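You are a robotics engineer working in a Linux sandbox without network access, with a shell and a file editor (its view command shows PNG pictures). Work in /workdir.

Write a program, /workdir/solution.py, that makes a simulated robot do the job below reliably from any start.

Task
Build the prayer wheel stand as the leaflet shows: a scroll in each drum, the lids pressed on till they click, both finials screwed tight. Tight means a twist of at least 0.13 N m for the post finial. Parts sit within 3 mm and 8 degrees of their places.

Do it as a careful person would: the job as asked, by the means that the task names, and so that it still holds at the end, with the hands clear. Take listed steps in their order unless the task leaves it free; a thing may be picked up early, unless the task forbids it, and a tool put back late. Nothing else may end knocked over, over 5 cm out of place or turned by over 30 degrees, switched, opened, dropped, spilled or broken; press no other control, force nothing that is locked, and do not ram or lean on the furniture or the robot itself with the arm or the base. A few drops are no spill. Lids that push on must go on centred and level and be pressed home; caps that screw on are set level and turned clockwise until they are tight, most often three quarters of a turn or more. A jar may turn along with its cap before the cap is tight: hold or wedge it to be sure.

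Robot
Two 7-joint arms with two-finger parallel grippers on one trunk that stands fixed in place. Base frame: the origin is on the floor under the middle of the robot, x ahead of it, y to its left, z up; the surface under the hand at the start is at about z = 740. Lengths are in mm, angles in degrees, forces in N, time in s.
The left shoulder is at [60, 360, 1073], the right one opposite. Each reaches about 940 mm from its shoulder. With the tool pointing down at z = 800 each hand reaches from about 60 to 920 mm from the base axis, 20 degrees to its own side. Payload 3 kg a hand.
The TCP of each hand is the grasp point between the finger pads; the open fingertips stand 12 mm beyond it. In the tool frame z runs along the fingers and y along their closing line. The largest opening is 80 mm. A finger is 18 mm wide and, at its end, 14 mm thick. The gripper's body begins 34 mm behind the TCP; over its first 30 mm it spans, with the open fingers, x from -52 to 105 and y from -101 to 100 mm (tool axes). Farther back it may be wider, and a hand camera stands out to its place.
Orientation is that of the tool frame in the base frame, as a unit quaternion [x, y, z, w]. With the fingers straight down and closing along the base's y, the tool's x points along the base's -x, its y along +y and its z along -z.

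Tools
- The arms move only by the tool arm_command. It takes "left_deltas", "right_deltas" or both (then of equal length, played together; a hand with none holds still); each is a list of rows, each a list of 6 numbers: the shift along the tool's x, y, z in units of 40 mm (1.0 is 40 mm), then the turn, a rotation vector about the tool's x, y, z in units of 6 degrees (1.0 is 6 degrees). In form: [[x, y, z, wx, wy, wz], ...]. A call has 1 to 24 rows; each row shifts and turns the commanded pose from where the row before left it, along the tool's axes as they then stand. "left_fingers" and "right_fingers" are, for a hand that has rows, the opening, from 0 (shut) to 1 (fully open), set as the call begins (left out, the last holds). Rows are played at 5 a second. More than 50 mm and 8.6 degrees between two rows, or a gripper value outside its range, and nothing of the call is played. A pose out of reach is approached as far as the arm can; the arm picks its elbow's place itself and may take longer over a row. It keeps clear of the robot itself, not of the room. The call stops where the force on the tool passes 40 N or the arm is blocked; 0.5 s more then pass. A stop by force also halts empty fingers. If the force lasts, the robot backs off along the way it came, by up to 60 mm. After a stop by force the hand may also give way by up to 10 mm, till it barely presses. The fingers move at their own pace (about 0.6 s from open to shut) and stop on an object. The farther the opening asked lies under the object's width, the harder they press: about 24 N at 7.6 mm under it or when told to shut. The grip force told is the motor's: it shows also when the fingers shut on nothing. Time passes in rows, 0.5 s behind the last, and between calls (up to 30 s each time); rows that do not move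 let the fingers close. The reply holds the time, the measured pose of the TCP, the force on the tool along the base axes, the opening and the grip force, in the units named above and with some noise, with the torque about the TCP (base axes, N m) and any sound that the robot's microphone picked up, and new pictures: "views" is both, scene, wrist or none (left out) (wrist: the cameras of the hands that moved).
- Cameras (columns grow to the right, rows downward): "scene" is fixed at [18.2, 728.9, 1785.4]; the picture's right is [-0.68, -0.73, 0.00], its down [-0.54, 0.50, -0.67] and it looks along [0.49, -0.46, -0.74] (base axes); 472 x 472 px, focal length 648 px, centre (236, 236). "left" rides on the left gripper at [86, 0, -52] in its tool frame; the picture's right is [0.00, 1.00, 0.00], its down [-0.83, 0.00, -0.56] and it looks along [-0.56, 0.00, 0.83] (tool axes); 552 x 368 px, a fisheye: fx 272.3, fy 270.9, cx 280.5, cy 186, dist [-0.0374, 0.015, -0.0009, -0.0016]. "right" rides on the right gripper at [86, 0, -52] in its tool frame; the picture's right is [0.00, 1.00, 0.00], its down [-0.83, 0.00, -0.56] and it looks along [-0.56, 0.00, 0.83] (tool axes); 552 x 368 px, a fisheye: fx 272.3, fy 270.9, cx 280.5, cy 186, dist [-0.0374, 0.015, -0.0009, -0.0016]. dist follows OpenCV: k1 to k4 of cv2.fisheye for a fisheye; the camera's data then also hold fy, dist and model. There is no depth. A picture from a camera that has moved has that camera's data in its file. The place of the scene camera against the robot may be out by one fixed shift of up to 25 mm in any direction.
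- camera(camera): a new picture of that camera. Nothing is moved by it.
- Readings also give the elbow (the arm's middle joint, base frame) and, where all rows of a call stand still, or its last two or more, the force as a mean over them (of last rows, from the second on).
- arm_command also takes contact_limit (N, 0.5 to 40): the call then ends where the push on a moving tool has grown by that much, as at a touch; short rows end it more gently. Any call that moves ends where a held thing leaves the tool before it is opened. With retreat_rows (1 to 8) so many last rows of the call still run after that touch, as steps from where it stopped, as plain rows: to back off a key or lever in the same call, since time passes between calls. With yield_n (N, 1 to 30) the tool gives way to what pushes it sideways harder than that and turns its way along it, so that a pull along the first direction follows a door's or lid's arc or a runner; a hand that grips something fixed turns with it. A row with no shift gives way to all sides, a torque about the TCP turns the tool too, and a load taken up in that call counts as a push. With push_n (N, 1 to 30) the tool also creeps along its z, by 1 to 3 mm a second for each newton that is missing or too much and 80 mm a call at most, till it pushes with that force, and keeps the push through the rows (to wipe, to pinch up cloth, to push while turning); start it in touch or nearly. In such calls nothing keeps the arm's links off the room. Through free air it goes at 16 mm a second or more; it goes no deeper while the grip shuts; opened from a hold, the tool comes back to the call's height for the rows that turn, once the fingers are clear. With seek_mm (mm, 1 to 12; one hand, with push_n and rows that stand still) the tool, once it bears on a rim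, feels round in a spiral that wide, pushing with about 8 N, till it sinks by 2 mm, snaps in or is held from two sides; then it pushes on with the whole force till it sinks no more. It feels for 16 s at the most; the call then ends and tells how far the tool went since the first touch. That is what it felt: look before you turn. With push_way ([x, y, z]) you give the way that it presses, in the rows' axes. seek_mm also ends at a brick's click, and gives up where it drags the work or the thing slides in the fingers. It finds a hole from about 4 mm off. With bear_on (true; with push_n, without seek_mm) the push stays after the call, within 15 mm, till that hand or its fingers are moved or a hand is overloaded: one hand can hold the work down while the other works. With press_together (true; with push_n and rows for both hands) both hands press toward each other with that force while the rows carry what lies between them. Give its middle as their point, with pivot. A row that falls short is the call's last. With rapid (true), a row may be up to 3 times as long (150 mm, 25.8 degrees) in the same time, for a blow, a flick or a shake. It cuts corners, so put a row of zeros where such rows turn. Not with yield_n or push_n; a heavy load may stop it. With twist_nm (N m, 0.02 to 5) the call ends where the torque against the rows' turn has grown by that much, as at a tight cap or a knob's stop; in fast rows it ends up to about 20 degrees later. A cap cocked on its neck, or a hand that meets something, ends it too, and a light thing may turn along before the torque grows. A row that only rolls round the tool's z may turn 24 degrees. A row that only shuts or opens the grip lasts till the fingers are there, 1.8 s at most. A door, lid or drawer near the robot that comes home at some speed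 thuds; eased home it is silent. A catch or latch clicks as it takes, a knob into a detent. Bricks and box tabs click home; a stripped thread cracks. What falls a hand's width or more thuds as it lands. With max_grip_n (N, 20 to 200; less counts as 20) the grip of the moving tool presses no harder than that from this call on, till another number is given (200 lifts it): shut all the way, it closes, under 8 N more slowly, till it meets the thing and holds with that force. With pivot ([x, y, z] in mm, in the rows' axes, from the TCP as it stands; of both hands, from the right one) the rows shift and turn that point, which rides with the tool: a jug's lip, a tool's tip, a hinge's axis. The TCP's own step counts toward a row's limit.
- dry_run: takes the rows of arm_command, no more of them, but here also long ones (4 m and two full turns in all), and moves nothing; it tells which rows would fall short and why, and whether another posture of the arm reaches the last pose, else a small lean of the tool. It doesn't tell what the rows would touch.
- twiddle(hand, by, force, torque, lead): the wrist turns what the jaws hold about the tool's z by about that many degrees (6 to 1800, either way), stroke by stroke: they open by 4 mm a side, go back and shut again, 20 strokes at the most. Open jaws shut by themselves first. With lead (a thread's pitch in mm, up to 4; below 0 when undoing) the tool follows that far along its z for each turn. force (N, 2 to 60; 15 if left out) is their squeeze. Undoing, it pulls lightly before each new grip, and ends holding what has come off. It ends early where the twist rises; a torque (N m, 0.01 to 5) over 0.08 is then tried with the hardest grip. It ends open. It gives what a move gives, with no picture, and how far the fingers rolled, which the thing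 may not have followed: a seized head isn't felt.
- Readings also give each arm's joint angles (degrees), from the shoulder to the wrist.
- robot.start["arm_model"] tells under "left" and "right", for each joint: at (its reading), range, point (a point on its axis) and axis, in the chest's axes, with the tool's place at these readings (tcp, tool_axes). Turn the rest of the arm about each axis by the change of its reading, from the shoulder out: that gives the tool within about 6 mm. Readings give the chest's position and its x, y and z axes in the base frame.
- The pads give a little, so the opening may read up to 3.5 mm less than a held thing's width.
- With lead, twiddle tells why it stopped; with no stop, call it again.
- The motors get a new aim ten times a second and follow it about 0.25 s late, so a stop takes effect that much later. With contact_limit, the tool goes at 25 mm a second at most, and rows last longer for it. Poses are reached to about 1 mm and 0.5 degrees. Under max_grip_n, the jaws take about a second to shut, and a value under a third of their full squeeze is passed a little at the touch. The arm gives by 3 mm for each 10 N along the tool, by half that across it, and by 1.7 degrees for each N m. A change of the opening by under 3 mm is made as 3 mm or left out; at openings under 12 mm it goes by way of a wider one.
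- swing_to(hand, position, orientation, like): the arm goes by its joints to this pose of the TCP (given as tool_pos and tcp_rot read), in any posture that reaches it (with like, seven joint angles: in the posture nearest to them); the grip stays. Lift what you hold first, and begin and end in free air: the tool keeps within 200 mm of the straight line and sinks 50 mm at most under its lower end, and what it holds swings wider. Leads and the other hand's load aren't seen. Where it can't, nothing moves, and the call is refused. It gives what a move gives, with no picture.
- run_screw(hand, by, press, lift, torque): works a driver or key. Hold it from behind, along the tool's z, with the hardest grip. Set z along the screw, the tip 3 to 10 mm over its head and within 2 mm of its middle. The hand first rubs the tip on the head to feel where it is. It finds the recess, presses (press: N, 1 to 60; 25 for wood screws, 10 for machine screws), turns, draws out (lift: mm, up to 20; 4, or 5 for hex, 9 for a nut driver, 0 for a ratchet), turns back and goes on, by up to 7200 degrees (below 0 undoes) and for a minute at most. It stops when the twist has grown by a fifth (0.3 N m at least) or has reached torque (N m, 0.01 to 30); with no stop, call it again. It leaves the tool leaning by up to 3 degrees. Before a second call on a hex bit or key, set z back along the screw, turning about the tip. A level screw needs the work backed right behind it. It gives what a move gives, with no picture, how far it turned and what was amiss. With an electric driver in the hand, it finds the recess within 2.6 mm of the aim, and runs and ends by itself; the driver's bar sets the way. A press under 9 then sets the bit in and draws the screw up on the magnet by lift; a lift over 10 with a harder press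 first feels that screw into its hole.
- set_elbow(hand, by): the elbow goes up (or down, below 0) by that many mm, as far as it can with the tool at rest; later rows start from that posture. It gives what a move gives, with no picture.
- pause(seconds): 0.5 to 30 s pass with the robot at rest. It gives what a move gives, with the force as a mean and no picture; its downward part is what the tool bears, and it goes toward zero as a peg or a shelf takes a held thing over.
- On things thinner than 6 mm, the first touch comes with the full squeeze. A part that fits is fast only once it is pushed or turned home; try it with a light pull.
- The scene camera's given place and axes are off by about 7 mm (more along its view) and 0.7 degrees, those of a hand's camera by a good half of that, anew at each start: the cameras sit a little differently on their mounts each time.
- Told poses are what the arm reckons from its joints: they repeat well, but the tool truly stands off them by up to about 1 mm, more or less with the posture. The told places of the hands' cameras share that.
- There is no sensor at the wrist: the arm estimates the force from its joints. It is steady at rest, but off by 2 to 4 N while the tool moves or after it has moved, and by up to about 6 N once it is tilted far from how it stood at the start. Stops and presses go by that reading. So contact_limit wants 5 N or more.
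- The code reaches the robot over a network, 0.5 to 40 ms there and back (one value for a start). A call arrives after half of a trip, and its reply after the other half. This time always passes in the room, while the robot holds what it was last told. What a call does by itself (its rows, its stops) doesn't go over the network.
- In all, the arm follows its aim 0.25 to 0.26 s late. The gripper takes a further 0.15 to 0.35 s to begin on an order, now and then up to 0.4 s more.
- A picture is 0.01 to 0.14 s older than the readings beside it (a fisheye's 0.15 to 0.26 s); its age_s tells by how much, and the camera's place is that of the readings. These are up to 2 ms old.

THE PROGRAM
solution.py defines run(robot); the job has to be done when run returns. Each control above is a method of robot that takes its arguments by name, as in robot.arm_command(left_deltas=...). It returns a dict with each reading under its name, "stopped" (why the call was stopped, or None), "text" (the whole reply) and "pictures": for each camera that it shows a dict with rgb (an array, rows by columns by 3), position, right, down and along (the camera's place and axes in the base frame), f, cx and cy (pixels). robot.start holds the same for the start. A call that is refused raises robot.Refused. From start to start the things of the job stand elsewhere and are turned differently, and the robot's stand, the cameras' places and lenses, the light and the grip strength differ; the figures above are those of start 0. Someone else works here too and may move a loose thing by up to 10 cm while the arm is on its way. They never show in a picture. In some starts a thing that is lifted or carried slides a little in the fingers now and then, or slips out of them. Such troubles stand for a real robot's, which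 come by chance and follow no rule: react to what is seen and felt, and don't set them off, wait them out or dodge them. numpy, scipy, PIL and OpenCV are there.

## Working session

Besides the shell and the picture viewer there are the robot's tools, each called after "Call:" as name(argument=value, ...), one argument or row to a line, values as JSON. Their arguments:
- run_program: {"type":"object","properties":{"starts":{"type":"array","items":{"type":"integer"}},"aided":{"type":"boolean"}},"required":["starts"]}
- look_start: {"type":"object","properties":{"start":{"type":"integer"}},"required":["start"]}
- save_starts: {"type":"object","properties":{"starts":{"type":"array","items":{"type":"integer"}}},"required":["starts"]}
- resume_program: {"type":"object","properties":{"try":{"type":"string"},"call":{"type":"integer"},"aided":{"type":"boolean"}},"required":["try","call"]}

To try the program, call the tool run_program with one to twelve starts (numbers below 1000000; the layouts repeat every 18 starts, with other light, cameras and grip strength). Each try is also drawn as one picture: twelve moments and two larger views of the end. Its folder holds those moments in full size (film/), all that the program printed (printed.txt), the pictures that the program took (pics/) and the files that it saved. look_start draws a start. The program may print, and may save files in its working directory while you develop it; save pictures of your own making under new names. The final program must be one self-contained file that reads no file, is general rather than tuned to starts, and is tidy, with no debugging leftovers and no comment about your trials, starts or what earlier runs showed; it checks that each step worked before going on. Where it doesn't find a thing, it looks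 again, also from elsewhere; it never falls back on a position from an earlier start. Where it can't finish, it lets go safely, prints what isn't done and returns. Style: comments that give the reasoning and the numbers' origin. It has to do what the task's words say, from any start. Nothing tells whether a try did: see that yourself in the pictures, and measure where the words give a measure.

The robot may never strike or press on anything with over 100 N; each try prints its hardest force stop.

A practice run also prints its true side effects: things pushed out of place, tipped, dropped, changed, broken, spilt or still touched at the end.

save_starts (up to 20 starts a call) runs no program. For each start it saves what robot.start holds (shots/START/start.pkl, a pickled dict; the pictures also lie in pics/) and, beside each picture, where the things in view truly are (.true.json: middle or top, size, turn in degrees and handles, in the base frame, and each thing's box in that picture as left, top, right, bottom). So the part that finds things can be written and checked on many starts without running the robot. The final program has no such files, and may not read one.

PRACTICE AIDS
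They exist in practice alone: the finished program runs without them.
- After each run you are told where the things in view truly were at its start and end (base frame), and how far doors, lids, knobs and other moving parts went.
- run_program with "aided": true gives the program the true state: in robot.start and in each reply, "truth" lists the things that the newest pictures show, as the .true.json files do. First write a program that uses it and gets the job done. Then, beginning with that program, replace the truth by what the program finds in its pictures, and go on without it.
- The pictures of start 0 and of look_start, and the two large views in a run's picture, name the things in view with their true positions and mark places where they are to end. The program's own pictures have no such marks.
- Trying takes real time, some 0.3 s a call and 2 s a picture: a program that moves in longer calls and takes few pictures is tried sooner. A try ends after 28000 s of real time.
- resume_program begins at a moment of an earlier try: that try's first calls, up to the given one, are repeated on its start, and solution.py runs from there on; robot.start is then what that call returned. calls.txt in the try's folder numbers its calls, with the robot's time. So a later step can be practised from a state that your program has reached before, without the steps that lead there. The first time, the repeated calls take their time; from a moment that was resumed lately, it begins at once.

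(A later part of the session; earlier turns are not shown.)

```bash
cd /workdir; cat src/10_motion.py src/20_view.py src/25_shapes.py src/30_parts.py
```

```text
"""Builds the prayer wheel stand of the leaflet with two arms and their hand cameras.

Lengths are in mm, angles in degrees, forces in N. A pose is [x, y, z, yaw, lean, roll].
"""
from copy import copy
from dataclasses import dataclass
from functools import cached_property, partial, reduce
from itertools import combinations, islice, product

import cv2
import numpy as np
from scipy.optimize import least_squares
from scipy.spatial.transform import Rotation

UP = np.array([0.0, 0.0, 1.0])
FINGERS_DOWN = np.diag([-1.0, 1.0, -1.0])
# Corners of a finger's tip and shank, y counted from the pad's face, as one hand sees the other.
FINGER_BLOCKS = [np.array([[x, y, z] for z, half, *faces in levels for x in (-half, half) for y in faces], float)
                 for levels in (((12, 9.5, -0.5, 14), (-7, 10, -0.5, 14)), ((-7, 10, 6, 14), (-22, 11, 13, 25)),
                                ((-22, 11, 13, 25), (-36, 11, 12, 27)))]


class Trouble(Exception):
    """A step did not work; the caller may look again and repeat it."""


def turn(axis, angle):
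    return Rotation.from_euler(axis, angle, degrees=True).as_matrix()


def wrap(angle, period=360.0):
    return (angle + period / 2) % period - period / 2


def heading(angle):
    return np.array([np.cos(np.radians(angle)), np.sin(np.radians(angle)), 0.0])


def bearing(vector):
    return np.degrees(np.arctan2(vector[1], vector[0]))


def axes_of(pose):
    return turn("ZYX", [pose[3], -pose[4], pose[5]])


def tool_axes(pose):
    """Yaw 0 has the camera on the robot's side; a lean over 0 lowers the camera."""
    return axes_of(pose) @ FINGERS_DOWN


def make_pose(point, yaw, lean=0.0, roll=0.0):
    return np.array([*point, yaw, lean, roll], float)


def box(*spans):
    return np.stack(np.meshgrid(*spans, indexing="ij"), -1).astype(float)


def at_height(pose, z):
    return np.r_[pose[:2], z, pose[3:]]


def shifted(pose, shift):
    return np.r_[pose[:3] + shift, pose[3:]]


class Hand:
    """One arm. It keeps the commanded pose, because rows count from that, not from the reading."""

    def __init__(self, robot, name):
        self.robot, self.name = robot, name
        self.side = 1 if name == "left" else -1
        self.shoulder = np.array([60.0, 360.0 * self.side, 1073.0])
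        self.mount = np.zeros(6)  # how the camera truly sits against its told place
        self.failed = []  # poses that the arm did not get to
        self.follow(robot.start)
        self.home = self.pose

    def note(self, reply):
        self.reply = reply
        point, self.joints = np.array(reply[self.name + "_tool_pos"]), np.array(reply[self.name + "_joint angles"])
        axes = Rotation.from_quat(reply[self.name + "_tcp_rot"]).as_matrix()
        yaw, pitch, roll = Rotation.from_matrix(axes @ FINGERS_DOWN).as_euler("ZYX", degrees=True)
        wound = bearing(point - self.shoulder) + self.side * self.joints[6]  # tells whole turns apart
        self.pose = make_pose(point, wound + wrap(yaw - wound), -pitch, roll)
        self.opening = reply[self.name + "_opening"]

    def follow(self, reply):
        """For calls in which the robot finds its own way: the next rows count from where it ended."""
        self.note(reply)
        self.aim = self.pose.copy()

    def rows(self, path, step, swing):
        """Rows along straight legs through the poses of the path, and the pose after each row."""
        rows, poses, last = [], [], self.aim
        for goal in path:
            leg, start = goal - last, last
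            count = int(np.ceil(max(np.linalg.norm(leg[:3]) / step, np.abs(leg[3:]).sum() / swing, 1)))
            for i in range(1, count + 1):
                pose, axes = start + leg * i / count, tool_axes(last)
                spin = Rotation.from_matrix(axes.T @ tool_axes(pose)).as_rotvec(degrees=True)
                rows.append(np.r_[axes.T @ (pose - last)[:3] / 40, spin / 6].tolist())
                poses.append(pose)
                last = pose
        return rows, poses

    def play(self, path, step=40.0, opening=None, rest=0, **options):
        """Plays the path; tells whether it ran to its end without a stop."""
        rows, poses = self.rows(list(path) + [path[-1]] * rest, step, 8.0)
        if opening is not None:
            options[self.name + "_fingers"] = opening / 80
        for i in range(0, len(rows), 24):
            reply = self.robot.arm_command(**{self.name + "_deltas": rows[i:i + 24]}, **options)
            self.aim = poses[:i + 24][-1].copy()
            self.note(reply)
            if reply["stopped"]:
                self.follow(reply)
                return False
        return True

    def move(self, *path, **options):
        """A move through free air that has to arrive."""
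        for _ in range(3):
            if not self.play(path, **options):
                raise Trouble(f"the {self.name} hand was stopped: {self.reply['stopped']}")
            miss = self.pose - self.aim
            if np.linalg.norm(miss[:3]) < 1.6 and np.abs(miss[3:]).max() < 0.7:
                # The arm lands round its aim at random, so a share of each miss cures any drift.
                self.aim += 0.2 * miss
                return
            self.aim, path = self.pose.copy(), path[-1:]
        if np.linalg.norm(miss[:3]) > 3 or np.abs(miss[3:]).max() > 1.5:
            self.failed.append(path[-1])
            raise Trouble(f"the {self.name} hand does not get there")

    def lower(self, goal):
        """A slow move that ends at a touch; 7 N is just over the error of the force reading."""
        return self.play([goal], step=5, contact_limit=7)

    def push(self, force, **options):
        """Pushes along the fingers; tells what was heard."""
        self.play([self.aim], rest=5, push_n=force, **options)
        self.follow(self.reply)
        return self.reply.get("heard")

    def fingers(self, opening):
        """Sets the opening; the order takes up to 0.75 s to begin and 0.6 s to run."""
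        self.play([self.aim], opening=opening, rest=6)

    def look(self):
        """A picture at rest: the fisheye's pictures are up to 0.26 s older than the readings."""
        self.play([self.aim], rest=1, views="wrist")
        return View(self.reply["pictures"][self.name], self.mount, self.pose, self.opening)


# ---------------------------------------------------------------- pictures

class View:
    """A hand camera's picture, with the pose and the opening of the hand that took it."""

    def __init__(self, picture, mount, pose, opening):
        self.picture, self.pose, self.opening = picture, pose, opening
        self.rgb = np.asarray(picture["rgb"])
        self.focal = np.array([picture["f"], picture["fy"]])
        self.centre = np.array([picture["cx"], picture["cy"]])
        self.lens = np.r_[np.array(picture["dist"])[::-1], 1.0]
        self.remount(mount)

    def remount(self, mount):
        """Corrects the told camera by a shift and a turn, both in its own axes."""
        told = np.array([self.picture[key] for key in ("right", "down", "along")], float)
        self.origin = np.array(self.picture["position"], float) + mount[:3] @ told
        self.axes = Rotation.from_rotvec(mount[3:6], degrees=True).as_matrix().T @ told

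    def project(self, points):
        local = (points - self.origin) @ self.axes.T
        radius = np.hypot(local[..., 0], local[..., 1])
        angle = np.minimum(np.arctan2(radius, local[..., 2]), 1.5)
        scale = angle * np.polyval(self.lens, angle ** 2) / np.maximum(radius, 1e-9)
        return self.centre + self.focal * local[..., :2] * scale[..., None]

    def cast(self, pixels, z):
        """Where the rays of these pixels meet the level z."""
        flat = (pixels - self.centre) / self.focal
        bent = np.maximum(np.linalg.norm(flat, axis=-1), 1e-9)
        angle = bent
        for _ in range(6):
            angle = bent / np.polyval(self.lens, angle ** 2)
        rays = np.concatenate([flat * (np.sin(angle) / bent)[..., None], np.cos(angle)[..., None]], -1) @ self.axes
        return self.origin + rays * ((z - self.origin[2]) / np.minimum(rays[..., 2], -1e-3))[..., None]

    def coarseness(self, points):
        """The length that a pixel covers on a level surface at these points."""
        rays = self.origin - points
        return (rays ** 2).sum(-1) / np.maximum(rays[..., 2], 1) / self.focal[0]

    @cached_property
    def clear(self):
        """The pixels that show the room: inside the lens's circle, off the frame and the gripper."""
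        v, u = np.indices(self.rgb.shape[:2])
        du, dv = u - self.centre[0], v - self.centre[1]
        hidden = np.uint8((np.hypot(du, dv) > 274) | (dv > 180 - (du / 42) ** 2) | (u * v == 0) | (u == u.max()))
        for side in (1, -1):
            for corners in FINGER_BLOCKS:
                corners = (corners + [0, self.opening / 2, 0]) * [1, side, 1]
                outline = cv2.convexHull(np.float32(self.project(self.pose[:3] + corners @ tool_axes(self.pose).T)))
                cv2.fillConvexPoly(hidden, np.int32(np.round(outline)), 1)
        return np.float32(cv2.dilate(hidden, np.ones((5, 5))) == 0)

    @cached_property
    def smooth(self):
        return blur(np.float32(self.rgb), 0.7)

    @cached_property
    def contrast(self):
        """Products of the colour slopes (xx, xy, yy), levelled so that all clear edges count alike; in three blurs."""
        dv, du = np.gradient(self.smooth, axis=(0, 1))
        products = np.dstack([(du * du).sum(2), (du * dv).sum(2), (dv * dv).sum(2)])
        power = products[..., 0] + products[..., 2]
        products *= (self.clear / (0.5 * power + 0.5 * blur(power, 1.5) + 40))[..., None]
        return [products, blur(products, 1.2), blur(products, 2.5)]

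    @cached_property
    def tone(self):
        """Logs of red/green, green/blue and brightness, each counted from the table's wood.

        The wood is the commonest colour near (0.25, 0.42), so it takes out cast and exposure."""
        logs = np.log(self.smooth + 6)
        tone = logs @ np.float32([[1, 0, 0.3], [-1, 1, 0.5], [0, -1, 0.2]])
        shown = tone[::3, ::3][self.clear[::3, ::3] > 0]
        wood = np.array([0.25, 0.42, 5.0])
        for window in (0.25, 0.15, 0.08, 0.08):
            near = shown[np.abs(shown - wood)[:, :2].max(1) < window]
            wood = np.median(near, axis=0) if len(near) else wood
        return tone - np.float32(wood)

    @cached_property
    def colours(self):
        """Masks of the kit's colours; the bounds lie midway between their measured tones."""
        red, yellow, light = self.tone.transpose(2, 0, 1)
        masks = {"wood": (np.abs(red) < 0.08) & (np.abs(yellow) < 0.12),
                 "white": (red < -0.11) & (yellow < -0.12) & (light > -0.6),
                 "lacquer": (red > -0.06) & (yellow < -0.1),
                 "gold": (red > -0.35) & (red < 0.42) & (yellow > 0.15),
                 "copper": (red > 0.3) & (yellow > -0.08)}
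        return {**masks, "paper": masks["white"] | masks["gold"], "foreign": ~(masks["wood"] | masks["lacquer"])}


def read(image, pixels):
    """The image's values at a table of pixels, and 0 outside it."""
    return cv2.remap(np.asarray(image, np.float32), np.float32(pixels), None, cv2.INTER_LINEAR)


def blur(image, sigma):
    return cv2.GaussianBlur(image, (0, 0), sigma)


def level_grid(low, high, step, z):
    x, y = np.meshgrid(np.arange(low[0], high[0], step), np.arange(low[1], high[1], step), indexing="ij")
    return np.dstack([x, y, np.full(x.shape, z)])


def wood_grain(view, grid):
    """The grain of the bare table on a level grid, and where the view shows it sharply."""
    bare = np.uint8((np.abs(view.tone[..., :2]) < [0.09, 0.13]).all(2))
    bare = cv2.erode(cv2.morphologyEx(bare, cv2.MORPH_CLOSE, np.ones((3, 3))), np.ones((5, 5))) * view.clear
    pixels = view.project(grid)
    known = np.float32((read(bare, pixels) > 0.99) & (view.coarseness(grid) < 1.9))
    shade = read(np.log(view.rgb.mean(2) + 4), pixels) * known
    fine, broad = (blur(shade, sigma) / (blur(known, sigma) + 1e-3) for sigma in (1, 4))
    return (fine - broad) * known, known


def match_patch(first, second, cell, half, span):
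    """The shift of a patch from one image to the other, and a weight that knows along which way it is sure."""
    def cut(image, size):
        return image[cell[0] - size:cell[0] + size, cell[1] - size:cell[1] + size]

    if min(cut(first[1], half).mean(), cut(second[1], half).mean()) < 0.97:
        return None
    score = cv2.matchTemplate(cut(second[0], half + span), cut(first[0], half), cv2.TM_CCOEFF_NORMED)
    u, v = np.unravel_index(score.argmax(), score.shape)
    if score[u, v] < 0.6 or min(u, v) == 0 or max(u, v) == 2 * span:
        return None
    peak = score[u - 1:u + 2, v - 1:v + 2]
    mixed = (peak[2, 2] + peak[0, 0] - peak[0, 2] - peak[2, 0]) / 4
    bend = -np.array([[peak[:, 1] @ [1, -2, 1], mixed], [mixed, peak[1] @ [1, -2, 1]]])
    if np.linalg.eigvalsh(bend)[0] < 0.02:
        return None
    slope = np.array([peak[2, 1] - peak[0, 1], peak[1, 2] - peak[1, 0]]) / 2
    return np.linalg.solve(bend, slope) + [u - span, v - span], np.linalg.cholesky(bend / 0.1)


def calibrate(views):
    """The camera's true mount and the table's height: with them the grain agrees in all views."""
    values = np.r_[np.zeros(6), 740.0]
    middle = np.mean([view.cast(view.centre, 740.0) for view in views], axis=0)
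    for half, span, slack in ((24, 14, 1.5), (16, 4, 0.4), (16, 3, 0.4)):
        grid = level_grid(middle - 240, middle + 240, 1.0, values[6])
        grains = [wood_grain(view, grid) for view in views]
        owners, pixels, weights = [], [], []
        for i, j in combinations(range(len(views)), 2):
            for cell in product(range(40, 440, 32), repeat=2):
                if found := match_patch(grains[i], grains[j], cell, half, span):
                    owners.append((i, j))
                    pixels.append((views[i].project(grid[cell]), views[j].project(grid[cell] + [*found[0], 0])))
                    weights.append(found[1])
        if len(owners) < 40:
            raise Trouble("too little of the table's grain is seen")
        owners, pixels = np.array(owners), np.array(pixels)

        def misses(values):
            spots = np.zeros(pixels.shape)
            for i, view in enumerate(views):
                view.remount(values)
                spots[owners == i] = view.cast(pixels[owners == i], values[6])[:, :2]
            return np.einsum("nij,ni->nj", weights, spots[:, 0] - spots[:, 1]).ravel()

        values = least_squares(misses, values, loss="cauchy", f_scale=slack).x
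        misses(values)
    return values[:6], values[6]


# ---------------------------------------------------------------- fitting shapes to pictures

class Turned:
    """A solid turned about z from a profile of (height, radius); rims are its visible circles."""

    def __init__(self, profile, rims):
        self.profile, self.rims = np.array(profile, float), rims
        self.extent = np.hypot(*self.profile.T).max()

    def contains(self, points):
        radius = np.interp(points[..., 2], *self.profile.T, left=0, right=0)
        return np.hypot(points[..., 0], points[..., 1]) < radius - 0.5

    def curves(self, eye):
        for height, radius in self.rims:
            angles = np.linspace(0, 2 * np.pi, int(14 + 2 * radius))
            yield np.c_[radius * np.cos(angles), radius * np.sin(angles), np.full(len(angles), height)]
        # Each cone of the profile ends, as seen, along the two lines where the rays graze it.
        for low, high in zip(self.profile, self.profile[1:]):
            rise, flare = high - low
            cosine = (low[1] - flare / max(rise, 1e-3) * (low[0] - eye[2])) / np.hypot(*eye[:2])
            if abs(cosine) < 1:
                height, radius = np.linspace(low, high, int(2 + np.hypot(rise, flare) / 3)).T
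                for angle in np.arctan2(eye[1], eye[0]) + np.arccos(cosine) * np.array([-1, 1]):
                    yield np.c_[radius * np.cos(angle), radius * np.sin(angle), height]


class Slab:
    """A box that stands on the origin."""

    def __init__(self, length, width, height):
        self.corners = box((-length / 2, length / 2), (-width / 2, width / 2), (0, height))
        self.extent = np.linalg.norm(self.corners[1, 1, 1])

    def contains(self, points):
        return ((points > self.corners[0, 0, 0] + 0.5) & (points < self.corners[1, 1, 1] - 0.5)).all(-1)

    def curves(self, eye):
        for axis in range(3):
            for start, end in np.moveaxis(self.corners, axis, 2).reshape(4, 2, 3):
                yield np.linspace(start, end, int(3 + np.linalg.norm(end - start) / 5))


def placed(model, pose):
    """A model is a list of (shape, offset); this gives each shape's origin and axes in the room."""
    axes = axes_of(pose)
    return [(shape, pose[:3] + axes @ offset, axes) for shape, offset in model]


def outline(view, solids):
    """The pixels that these solids cover, with a little to spare."""
    covered = np.zeros(view.clear.shape, np.uint8)
    for shape, origin, axes in solids:
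        points = np.vstack(list(shape.curves((view.origin - origin) @ axes))) @ axes.T + origin
        cv2.fillConvexPoly(covered, np.int32(cv2.convexHull(np.float32(view.project(points)))), 1)
    return cv2.dilate(covered, np.ones((3, 3))) > 0


def visible_edges(view, model, pose, screens):
    """Points on the model's edges that the view shows, and the edges' normals in the picture."""
    solids = placed(model, pose)
    ends = np.hstack([np.stack([curve[:-1], curve[1:]]) @ axes.T + origin for shape, origin, axes in solids
                      for curve in shape.curves((view.origin - origin) @ axes)])
    points, (first, second) = ends.mean(0), view.project(ends)
    shown = read(view.clear, (first + second)[None] / 2)[0] > 0.99
    points, along = points[shown], (second - first)[shown]
    lengths = np.linalg.norm(view.origin - points, axis=1)[:, None]
    rays = (view.origin - points) / lengths
    walk = points[:, None] + np.minimum(np.r_[np.geomspace(1, 24, 16), 30:300:6], lengths)[..., None] * rays[:, None]
    shown = np.ones(len(points), bool)
    for shape, origin, axes in solids + list(screens):
        near = shown & (np.linalg.norm(np.cross(origin - points, rays), axis=1) < shape.extent)
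        shown[near] = ~shape.contains((walk[near] - origin) @ axes).any(1)
    normals = along[:, ::-1] * [1, -1] / np.maximum(np.linalg.norm(along, axis=1), 1e-6)[:, None]
    return points[shown], normals[shown]


def sample_edges(views, model, pose, ways, screens):
    """Per view: the edge points' pixels, their normals, and how far a step of each way shifts them."""
    for view in views:
        points, normals = visible_edges(view, model, pose, screens)
        if len(points) > 5:
            pixels, local = view.project(points), (points - pose[:3]) @ axes_of(pose)
            moved = np.array([view.project(near[:3] + local @ axes_of(near).T) for near in pose + ways / 10])
            yield view, pixels, normals, 10 * (moved - pixels).transpose(1, 0, 2)


def search(views, model, pose, ways, screens=()):
    """The pose, within one step of each way, whose edges lie on the most contrast; and that score."""
    samples = [(view, *(values[::len(values) // 200 + 1] for values in rest))
               for view, *rest in sample_edges(views, model, pose, ways, screens)]
    if not samples:
        return pose, 0.0
    leaders, dice = np.zeros((1, len(ways))), np.random.default_rng(0)
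    for size, level in ((1, 2), (0.35, 1), (0.15, 1), (0.05, 0)):
        steps = dice.choice(leaders, 100 * len(ways) ** 2)
        steps = np.clip(steps + size * dice.uniform(-1, 1, steps.shape), -1, 1)
        merits = []
        for view, pixels, normals, shifts in samples:
            products = read(view.contrast[level], pixels[:, None] + steps @ shifts)
            merits.append((products @ (normals[:, [0, 0, 1]] * normals[:, [0, 1, 1]] * [1, 2, 1])[..., None])[..., 0])
        scores = np.vstack(merits).mean(0)
        leaders = steps[np.argsort(-scores)[:25]]
    return pose + leaders[0] @ ways, scores.max()


def refine(views, model, pose, ways, screens=()):
    """Least squares on the nearest edges, within one step of each way; with the share of edges that were found."""
    offsets, gone, share = np.arange(-4, 4.1, 0.5), np.zeros(len(ways)), 0.0
    for slack in (1.5, 0.8, 0.6):
        slopes, contrasts = [], []
        for view, pixels, normals, shifts in sample_edges(views, model, pose, ways, screens):
            line = pixels[:, None] + offsets[:, None] * normals[:, None]
            before, after = (read(view.smooth, line + side * normals[:, None]) for side in (-0.7, 0.7))
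            contrasts.append(np.linalg.norm(after - before, axis=2) * read(view.clear, line))
            slopes.append((shifts @ normals[..., None])[..., 0])
        if not slopes:
            break
        slopes, contrasts = np.vstack(slopes), np.vstack(contrasts)
        peak = 1 + (contrasts * np.exp(-offsets ** 2 / 12))[:, 1:-1].argmax(1)
        left, top, right = (contrasts[np.arange(len(peak)), peak + i] for i in (-1, 0, 1))
        misses = offsets[peak] + 0.25 * np.clip((right - left) / np.maximum(2 * top - left - right, 1e-3), -2, 2)

        def residuals(step):
            return np.r_[np.sqrt(top / (top + 12)) * (slopes @ step - misses), 0.5 * step]

        step = least_squares(residuals, 0 * gone, bounds=(-1 - gone, 1 - gone), loss="cauchy", f_scale=slack).x
        pose, gone = pose + step @ ways, np.clip(gone + step, -0.99, 0.99)
        share = np.mean((top > 6) & (np.abs(slopes @ step - misses) < 1.2))
    return pose, share


# ---------------------------------------------------------------- the kit

@dataclass(eq=False)
class Kind:
    """A kind of part. Heights count from its foot; all sizes were measured on the kit by camera."""
    name: str
    model: list
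    size: tuple  # half length, half width, height
    face: tuple  # what shows it from above: colour, height, and the gap to where that colour has ended
    tips: float  # height of the fingertips in a grip from above
    width: float  # what the fingers close on
    seat: float  # height of its foot over the table in the finished stand
    pin: float  # height of the tip of the pin that it goes over
    coat: str = "gold"  # its colour from any side
    rests: tuple = (90, 180)  # leans at which it can lie, other than on its foot
    rights: float = 33  # let go at a smaller lean, it falls back onto its foot
    mark: tuple = ()  # radii of a dark and a light circle on its top, and under half of their usual contrast

    @cached_property
    def hull(self):
        length, width, height = self.size
        return shell(box((-length, length), (-width, width), (0, height)), 12)

    @property
    def long(self):
        return self.size[0] > self.size[1]

    @cached_property
    def span(self):
        """Its greatest width in any direction."""
        profile = self.model[0][0].profile
        return np.linalg.norm(profile[:, None] - profile * [1, -1], axis=2).max()

    def foot_height(self, lean):
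        """How high the foot's middle is when the part touches the table at this lean."""
        if self.long:
            return self.size[0] * abs(np.sin(np.radians(lean)))
        height, radius = self.model[0][0].profile.T
        return np.max(radius * abs(np.sin(np.radians(lean))) - height * np.cos(np.radians(lean)))

    def settled(self, pose, table):
        """The part as it comes to rest on the table when it is let go in this pose."""
        lean = wrap(pose[4])
        lean = min(self.rests, key=lambda rest: abs(rest - abs(lean))) * np.sign(lean) * (abs(lean) > self.rights)
        return Part(self, make_pose((*pose[:2], table + self.foot_height(lean)), pose[3], lean))


def turned(profile, rims, along=(0.0,)):
    return [(Turned(profile, rims), np.array([x, 0.0, 0.0])) for x in along]


AXLE_TIP, STUD_TIP, POST_TOP, BASE_TOP = 116.0, 129.5, 105.7, 21.0
AXLES, POSTS = (-72.0, 0.0, 72.0), (-125.0, 125.0)  # along the base, left to right as the leaflet draws it
# The base's edges are rounded, so its outline is a little inside its 300 by 90 mm.
STAND = [(Slab(298.4, 88.5, 20.6), np.zeros(3))] + turned(
    [(22, 2.5), (115, 2.5), (AXLE_TIP, 1)], [(115.3, 2)], AXLES) + turned(
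    [(22, 11), (30, 11), (33, 8.5), (60, 11), (88, 8), (98, 10.8), (POST_TOP, 10.8), (105.8, 2.7), (STUD_TIP, 2.7)],
    [(POST_TOP, 10.8), (STUD_TIP, 2.7)], POSTS)

RING = Kind("ring", turned([(0, 10.6), (9, 10.7)], [(9, 10.7), (9, 3.1)]),
            (11, 11, 9), ("white", 9, 3), 1.5, 21, 22, AXLE_TIP, "white")
# A drum is open, so it counts as solid only up to just under its scroll's top.
DRUMS = tuple(Kind(colour + " drum", turned([(0, 26.4), (43, 26.4)], [(0, 26.5), (0, 3.3), (14.3, 26.5), (35.8, 26.5), (50, 26.5), (50, 23.4)]),
                   (26.5, 26.5, 50), ("copper", 49, 4), 33, 53, 31, AXLE_TIP, "foreign", mark=(20, 25, 0.2))
              for colour in ("blue", "red", "green"))
SCROLL = Kind("scroll", turned([(0, 19.6), (40, 19.6)], [(1.8, 19.7), (19.3, 19.7), (20.7, 19.7), (38.4, 19.7),
                                                       (40, 19.7), (40, 3.9)]),
              (20, 20, 40), ("white", 40, 3), 25, 39, 35, AXLE_TIP, "paper", mark=(12, 14, 0.05))
LID = Kind("lid", turned([(0, 22.5), (5.5, 22.5), (5.6, 27), (7.8, 27), (14.5, 8.8), (24, 8.8), (25.4, 7.4)],
                         [(0, 22.5), (0, 3.3), (7.5, 27), (25.4, 7.4), (25.4, 3.3)]),
           (27, 27, 25), ("gold", 9, 3), 15, 18, 76, AXLE_TIP, rests=(136, 180), rights=70)
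BEAM = Kind("beam", [(Slab(294, 32, 14), np.zeros(3))] + turned([(0, 0)], [(14, 4)], AXLES + POSTS),
            (147, 16, 14), ("lacquer", 14, 3), 1.5, 32, POST_TOP, STUD_TIP)
FINIAL = Kind("finial", turned([(0, 12.3), (13.4, 13), (18.8, 6.4), (23.4, 9), (27.9, 4.2), (36.5, 0.8)],
                               [(0, 12.3), (13.4, 13), (23.4, 9)]),
              (13, 13, 36), ("gold", 12, 9), 2.5, 25, 119.7, STUD_TIP, rests=(90, 112))

# The leaflet's steps 2 to 7: which part goes where along the base.
STEPS = ([(RING, at) for at in AXLES] + list(zip(DRUMS, AXLES)) + [(SCROLL, at) for at in AXLES]
         + [(LID, at) for at in AXLES] + [(BEAM, 0.0)] + [(FINIAL, at) for at in POSTS])


@dataclass(eq=False)
class Part:
    """A part, the pose of its foot, and the share of its edges that the pictures showed."""
    kind: Kind
    pose: np.ndarray
    share: float = 0.0

    @property
    def lying(self):
        return abs(self.pose[4]) > 12

    @property
    def width(self):
        """A lying part is taken where it is widest."""
        return 2 * self.kind.size[1] - 1 if self.lying else self.kind.width

    @property
    def floor(self):
        """The level of its lowest point."""
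        return self.pose[2] - self.kind.foot_height(self.pose[4])

    def point(self, height):
        return self.pose[:3] + axes_of(self.pose)[:, 2] * height

    @property
    def middle(self):
        return self.point(self.kind.size[2] / 2)

    @property
    def hull(self):
        return self.pose[:3] + self.kind.hull @ axes_of(self.pose).T

    @property
    def block(self):
        length, width, height = self.kind.size
        top = self.hull[:, 2].max()
        if self.lying:
            length = np.abs(heading(self.pose[4])[:2]) @ [width, height / 2]
        if self.lying or self.kind.long:
            return block(self.middle, top, 0, (length, width), self.pose[3])
        return block(self.middle, top, width)
```

```bash
cd /workdir; cat src/40_plan.py src/50_find.py
```

```text
# ---------------------------------------------------------------- clearance and reach

def block(centre, top, radius, half=(0.0, 0.0), yaw=0.0):
    """An obstacle: an upright prism whose footprint is a box grown by a radius."""
    return np.array([centre[0], centre[1], *heading(yaw)[:2], *half, radius, top])


def gaps(points, blocks):
    """The distance of each point from each block."""
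    x, y = (points[:, None, i] - blocks[:, i] for i in (0, 1))
    along = np.maximum(np.abs(x * blocks[:, 2] + y * blocks[:, 3]) - blocks[:, 4], 0)
    across = np.maximum(np.abs(y * blocks[:, 2] - x * blocks[:, 3]) - blocks[:, 5], 0)
    return np.hypot(np.maximum(np.hypot(along, across) - blocks[:, 6], 0),
                    np.maximum(points[:, None, 2] - blocks[:, 7], 0))


def shell(corners, spacing):
    """Points on the faces of a solid with eight corners."""
    corners = np.reshape(corners, (2, 2, 2, 3))
    counts = [int(np.linalg.norm(np.diff(corners, axis=i), axis=-1).max() / spacing) + 2 for i in range(3)]
    weights = [np.linspace([1, 0], [0, 1], count) for count in counts]
    face = np.ones(counts, bool)
    face[1:-1, 1:-1, 1:-1] = False
    return np.einsum("ai,bj,ck,ijkd->abcd", *weights, corners)[face]


FINGER = np.vstack([shell(corners, 7) for corners in FINGER_BLOCKS])
CAMERA = shell(box((-14, 14), (-14, 14), (-14, 14)) @ turn("y", -34).T + [92, 0, -65], 12)
FLANGE = [44 * heading(angle) - depth * UP for angle in range(0, 360, 15) for depth in range(106, 160, 10)]
# With the gripper's body, its plug, its camera's stick and the flange's lobe, all in the tool frame.
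BODY = np.vstack([CAMERA, FLANGE] + [shell(box(*spans), 12) for spans in (
    ((-24, 24), (-102, 102), (-100, -34)), ((-52, -24), (-17, 17), (-80, -42)), ((24, 80), (-10, 10), (-100, -66)),
    ((-28, 28), (30, 90), (-150, -110)))])


def wrist(hand, pose):
    """The wrist's middle lies 207 mm behind the TCP and 88 mm aside, towards the shoulder (arm_model)."""
    along = tool_axes(pose)[:, 2]
    behind = pose[:3] - 207 * along
    aside = np.cross(along, np.cross(hand.shoulder - behind, along))
    return behind, behind + 88 * aside / np.linalg.norm(aside)


def strain(hand, pose):
    """Over 0 where the arm would be too long, too short or at the end of its last joint."""
    length = np.linalg.norm(wrist(hand, pose)[1] - hand.shoulder)
    twist = hand.side * (pose[3] - bearing(pose[:3] - hand.shoulder))
    # Upper arm and forearm span 719 mm at most; the last joint runs from -209 to 119 degrees.
    return max(length - 704, 260 - length, twist - 100, -190 - twist)


def clearance(hand, pose, opening, blocks, table):
    """The least gap round the hand. The body should pass wider than the fingers, so its gaps count up to 6 mm less."""
    fingers = np.vstack([(FINGER + [0, width / 2, 0]) * [1, side, 1] for width in np.atleast_1d(opening) for side in (1, -1)])
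    behind, middle = wrist(hand, pose)
    forearm = middle + (hand.shoulder + 250 * UP - middle) * np.linspace(0, 0.4, 5)[:, None]
    body = np.vstack([pose[:3] + BODY @ tool_axes(pose).T, behind, (behind + middle) / 2, forearm])
    radii = np.repeat([0.0, 49.0, 56.0], [len(BODY), 2, 5])
    near = blocks[gaps(pose[None, :3], blocks)[0] < 330]
    wide = (np.minimum(gaps(body, near).min(1, initial=199.0), body[:, 2] - table + 12) - radii).min()
    return min(gaps(pose[:3] + fingers @ tool_axes(pose).T, near).min(initial=99.0), max(wide - 6, wide / 6))


# ---------------------------------------------------------------- finding things

class TableMap:
    """Views laid over each other on levels above the table, in cells of 2 mm."""

    def __init__(self, views, table, low, high):
        self.views, self.table = views, table
        self.grid = level_grid(low, high, 2.0, table)
        self.wood, self.seen = self.colour("wood", 0)

    def fuse(self, masks, height):
        """The share of the views, the sharper ones counting more, whose mask holds at each cell; and the cells seen."""
        grid, total, weights = self.grid + height * UP, 0.0, 1e-6
        for view, mask in zip(self.views, masks):
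            pixels, coarseness = view.project(grid), view.coarseness(grid)
            weight = read(view.clear, pixels) * np.maximum(3.5 - coarseness, 0) ** 2 / coarseness
            total, weights = total + weight * read(mask, pixels), weights + weight
        return np.float32(total / weights), weights > 0.05

    def colour(self, name, height):
        return self.fuse([view.colours[name] for view in self.views], height)

    def gaps(self, blocks, height=0):
        """Each cell's distance, at this height, from the nearest of the blocks."""
        cells = (self.grid + height * UP).reshape(-1, 3)
        return reduce(np.minimum, (gaps(cells, np.array([one]))[:, 0] for one in blocks),
                      np.full(len(cells), 999.0)).reshape(self.wood.shape)

    def match(self, image, half, radius, margin, yaws):
        """For each cell: how well a footprint there is filled and bordered, and at which yaw."""
        span = 2 * int(np.hypot(*half) + radius + margin + 8) // 2 * 2
        cells = level_grid((-span // 2, -span // 2), (span // 2 + 1, span // 2 + 1), 2.0, 0.0)
        scores = []
        for yaw in yaws:
            gap = gaps(cells.reshape(-1, 3), block((0, 0), 0, radius, half, yaw)[None]).reshape(cells.shape[:2])
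            inside, border = gap == 0, (gap > margin) & (gap < margin + 6)
            scores.append(cv2.filter2D(image, -1, inside / inside.sum() - border / border.sum()))
        return np.max(scores, axis=0), np.asarray(yaws)[np.argmax(scores, axis=0)]

    def peaks(self, scores, yaws, least, apart):
        """Yields the poses of the peaks, the best first."""
        scores = scores.copy()
        while scores.max() > least:
            cell = np.unravel_index(scores.argmax(), scores.shape)
            yield make_pose(self.grid[cell], yaws[cell])
            scores[np.linalg.norm(self.grid - self.grid[cell], axis=2) < apart] = 0

    def views_of(self, point, count=4):
        shown = [view for view in self.views if read(view.clear, view.project(point[None, None]))[0, 0] > 0]
        return sorted(shown, key=lambda view: view.coarseness(point))[:count]

    def stand(self, model, last):
        """The base is lacquered, but once parts hide that, it only shows as a gap in the wood."""
        image = (self.colour("lacquer", BASE_TOP)[0] + self.seen - self.colour("wood", BASE_TOP)[0]) / 2
        poses = list(islice(self.peaks(*self.match(image, (148, 43), 0, 4, range(-180, 0, 5)), 0.3, 75), 14))
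        fits = [fit(self.views_of(pose[:3], 6), model, pose, ways(pose, 12, 12, 0, 4))
                for pose in poses + [last] if pose is not None]
        pose, share = max(fits, key=lambda result: result[1], default=(None, 0))
        if share < 0.5:  # a base taken one axle off shows just under half of its edges
            return None
        # The leaflet draws the gold stripe in front, which tells the left end from the right.
        gold = self.colour("gold", BASE_TOP)[0]
        sides = [gold[self.gaps([block(pose[:3] + side * heading(pose[3] - 90), pose[2], 0, (135, 6), pose[3])]) == 0]
                 for side in (36, -36)]
        return pose + [0, 0, 0, 180 * (sides[1].sum() > sides[0].sum()), 0, 0]

    def leaflet(self):
        """The leaflet as a stair of blocks. It is 437 mm wide and leans back by 28 degrees."""
        paper = np.maximum(self.colour("white", 0)[0], self.colour("lacquer", 0)[0])
        scores, yaws = self.match(np.where(self.seen, paper / 2 + (1 - self.wood) / 2, 0.5),
                                  (40, 218), 0, 3, range(-24, 25, 3))
        scores *= np.pad(blur(self.wood, 10), ((40, 0), (0, 0)))[:-40] > 0.4  # it has table before it, unlike the floor
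        for pose in self.peaks(scores, yaws, 0.3, 999):
            return [block(pose[:3] + (depth - 35) * heading(pose[3]), self.table + (depth + 10) / np.tan(np.radians(28)),
                          0, (5, 222), pose[3]) for depth in range(0, 150, 10)]
        return []

    def parts(self, kinds, blocks):
        """Up to one part for each of these kinds, outside the blocks; the best fits win."""
        found, on_table = [], self.on_table(blocks)
        for sort in (BEAM,), DRUMS, (SCROLL,), (LID,), (FINIAL,), (RING,):  # large ones hide small ghosts
            wanted, kind = [kind for kind in kinds if kind in sort], sort[0]
            if not wanted:
                continue
            (length, width, _), (colour, height, margin) = kind.size, kind.face
            footprint = ((length, width), 0, margin, range(-180, 0, 4)) if kind.long else ((0, 0), width - 1, margin, [0])
            scores, yaws = self.match(self.colour(colour, height)[0], *footprint)
            scores *= on_table & (self.gaps(blocks + [part.block for part in found]) > 0.7 * width)
            spots = islice(self.peaks(scores, yaws, 0.4, length + width), len(wanted) + 3)
            fits = [identify(self.views_of(spot[:3]), kind, spot) for spot in spots]
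            for part in sorted(filter(None, fits), key=lambda part: -part.share):
                part.kind = drum_colour(self.views, part) if sort is DRUMS else kind
                if part.kind in wanted and all(np.linalg.norm(part.middle - other.middle) > width for other in found):
                    wanted.remove(part.kind)
                    found.append(part)
        return found

    def fallen(self, kind, bench):
        """The best fit of this kind to what nothing known explains. It may lie anyhow, and on top of other things."""
        blocks, screens, (_, radius, height) = bench.blocks(), bench.screens(), kind.size
        known = solids(part for part in bench.loose + bench.mounted if part.kind is not BEAM)
        strange = [np.where(outline(view, known), 0.3, view.colours["foreign"]) for view in self.views]
        reach = np.min([np.linalg.norm((self.grid - hand.shoulder)[..., :2], axis=2) for hand in bench.hands], axis=0)
        allowed = self.on_table(blocks) & (self.gaps(bench.leaflet) > radius) & (reach < 850)
        floors, scores = (0, BASE_TOP, LID.seat + 5, FINIAL.seat), []  # the table, the base, the drums, the beam
        for floor in floors:
            borne = floor == 0 or self.gaps([one for one in blocks if one[5] + one[6] > 15], floor - 1) < radius / 2
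            blobs = self.match(self.fuse(strange, floor + height / 2)[0], (0, 0), 0.75 * radius, 0.6 * radius, [0])[0]
            scores.append(blobs * (allowed & borne & (self.gaps(blocks, floor + height / 2) > 0.4 * radius)))
        spots = self.peaks(np.max(scores, 0), np.take(floors, np.argmax(scores, 0)), 0.2, 1.5 * radius)
        fits = [identify_fallen(self.views_of(spot[:3], 5), kind, spot[:3] + spot[3] * UP, screens)
                for spot in islice(spots, 6)]
        return max((part for part in fits if part and part.floor > self.table - 4
                    and gaps(part.middle[None], np.array(blocks)).min() > 2
                    and (kind not in DRUMS or drum_colour(self.views, part) is kind)),
                   key=lambda part: part.share, default=None)

    def bare(self, blocks):
        return (blur(self.wood, 3) > 0.35) | (self.gaps(blocks) < 30)

    def on_table(self, blocks):
        """The table's wood with the holes closed that things leave in it, less 14 mm along its edge."""
        closed = cv2.dilate(np.pad(np.uint8(self.bare(blocks)), 60), np.ones((55, 55)))
        return cv2.erode(closed, np.ones((69, 69)))[60:-60, 60:-60] > 0

    def room(self, blocks):
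        """Each cell's distance from where the table ends or something unknown stands."""
        return 2 * cv2.distanceTransform(np.pad(np.uint8(self.bare(blocks)), 1), cv2.DIST_L2, 5)[1:-1, 1:-1]


def ways(pose, along, across, up, yaw=0.0, lean=0.0, roll=0.0):
    """The steps that a fit may take from a pose; those of size 0 are left out."""
    steps = np.diag(np.array([along, across, up, yaw, lean, roll], float))
    steps[:, :3] = steps[:, :3] @ turn("z", pose[3]).T
    return steps[steps.any(axis=1)]


def fit(views, model, pose, steps, screens=()):
    return refine(views, model, search(views, model, pose, steps, screens)[0], steps, screens)


def resting(kind, middle, yaw, lean, table):
    pose = make_pose(at_height(middle, table + kind.foot_height(lean)), yaw, lean)
    pose[:2] -= axes_of(pose)[:2, 2] * 0.35 * kind.size[2]
    return pose


def identify(views, kind, spot):
    """The part that a blob of colour at this spot is. A finial shows the same blob however it lies."""
    poses = [spot]
    if kind is FINIAL:
        poses += [resting(kind, spot[:3], yaw, lean, spot[2]) for lean in kind.rests for yaw in range(0, 360, 30)]
        poses = [max((search(views[:3], kind.model, pose, ways(pose, 6, 6, 0, 18 * (pose[4] > 0)))
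                      for pose in poses), key=lambda result: result[1])[0]]
    return measure(views, Part(kind, poses[0]), 6)


def identify_fallen(views, kind, spot, screens):
    """The part that rests near this spot, at the slant that explains the most edges."""
    model = [(shape, offset - kind.size[2] / 2 * UP) for shape, offset in kind.model]  # it turns about its middle

    def rated(method, pose, views, span, slant):
        pose, score = method(views, model, pose, ways(pose, span, span, 0.7 * span, 0, slant, slant), screens)
        return (score - 0.2) * sum(len(visible_edges(view, model, pose, screens)[0]) for view in views) ** 0.5, pose

    poses = [make_pose(spot + (kind.foot_height(lean) + kind.size[2] / 2 * heading(lean)[0]) * UP, yaw, lean)
             for lean in range(0, 181, 30) for yaw in range(0, 360, 30 if lean % 180 else 360)]
    for method, count, *scope in (search, 10, views[:3], 12, 17), (search, 4, views, 4, 10), (refine, 1, views, 2, 5):
        poses = [pose for _, pose in sorted((rated(method, pose, *scope) for pose in poses), key=lambda result: -result[0])]
        poses = poses[:count]
    axis = axes_of(poses[0])[:, 2]
    lean = np.degrees(np.arccos(axis[2])) * (axis[2] < 0.99)
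    return measure(views, Part(kind, make_pose(poses[0][:3] - kind.size[2] / 2 * axis, bearing(-axis), lean)), 1, screens)


def measure(views, part, span, screens=(), rise=0):
    """The part fitted anew within that span and rise of its pose, or None if the views don't show it there."""
    turning = 4 if part.kind.long else 2 * span if part.lying else 0
    pose, share = fit(views, part.kind.model, part.pose, ways(part.pose, span, span, rise, turning), screens)
    part = Part(part.kind, pose, share)
    # True parts show 60% of their edges or more; shadows and clutter seldom show over half.
    # A single view of a lying part may show only its shaded end, which takes on the table's colour.
    return part if share > 0.52 and (part.lying and len(views) == 1 or covered(views, part) > 0.45) else None


def covered(views, part):
    """The share of the part's face, or of its body if it lies, that has the colour it should have."""
    (length, width, tall), (colour, heights, _) = part.kind.size, part.kind.face
    if part.lying:
        colour, heights = part.kind.coat, np.resize([0.15, 0.35, 0.6, 0.85], 24) * tall
        length = width = np.interp(heights, *part.kind.model[0][0].profile.T)
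    angles = np.linspace(0, 2 * np.pi, 24)
    points = np.c_[0.7 * length * np.cos(angles), 0.7 * width * np.sin(angles), np.resize(heights, 24)]
    pixels = [view.project(part.pose[:3] + points[None] @ axes_of(part.pose).T) for view in views]
    shown = np.array([read(view.clear, spots) for view, spots in zip(views, pixels)])
    return (shown * [read(view.colours[colour], spots) for view, spots in zip(views, pixels)]).sum() / (shown.sum() + 1e-6)


def upside_down(view, part):
    """From close above, a drum shows its dark inside and a scroll the lines of its turns."""
    if part.lying or not part.kind.mark:
        return False
    *radii, least = part.kind.mark
    circles = [[part.point(part.kind.size[2]) + radius * heading(angle) for angle in range(0, 360, 10)] for radius in radii]
    dark, light = read(view.tone[..., 2], view.project(np.array(circles)))
    return np.median(light - dark) < least


def drum_colour(views, drum):
    """Votes on the band round the drum's middle, where that faces a camera."""
    votes, axes = np.zeros(3), axes_of(drum.pose)
    normals = np.array([heading(angle) for angle in range(0, 360, 10) for _ in range(3)]) @ axes.T
    points = drum.pose[:3] + 26 * normals + np.resize([19, 25, 31], len(normals))[:, None] * axes[:, 2]
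    for view in views:
        rays, pixels = view.origin - points, view.project(points[None])
        red, yellow, light = read(view.tone, pixels)[0].T
        facing = (rays * normals).sum(1) > 0.3 * np.linalg.norm(rays, axis=1)
        usable = facing & (read(view.clear, pixels)[0] > 0.99) & (view.coarseness(points) < 3) & (light < -0.4)
        votes += [(usable & band).sum() for band in
                  ((yellow < -0.2) & (red < 0.15), (yellow > 0.1) & (red > 0.4), (yellow > 0.15) & (red < -0.08))]
    return DRUMS[votes.argmax()] if votes.max() > 4 else None
```

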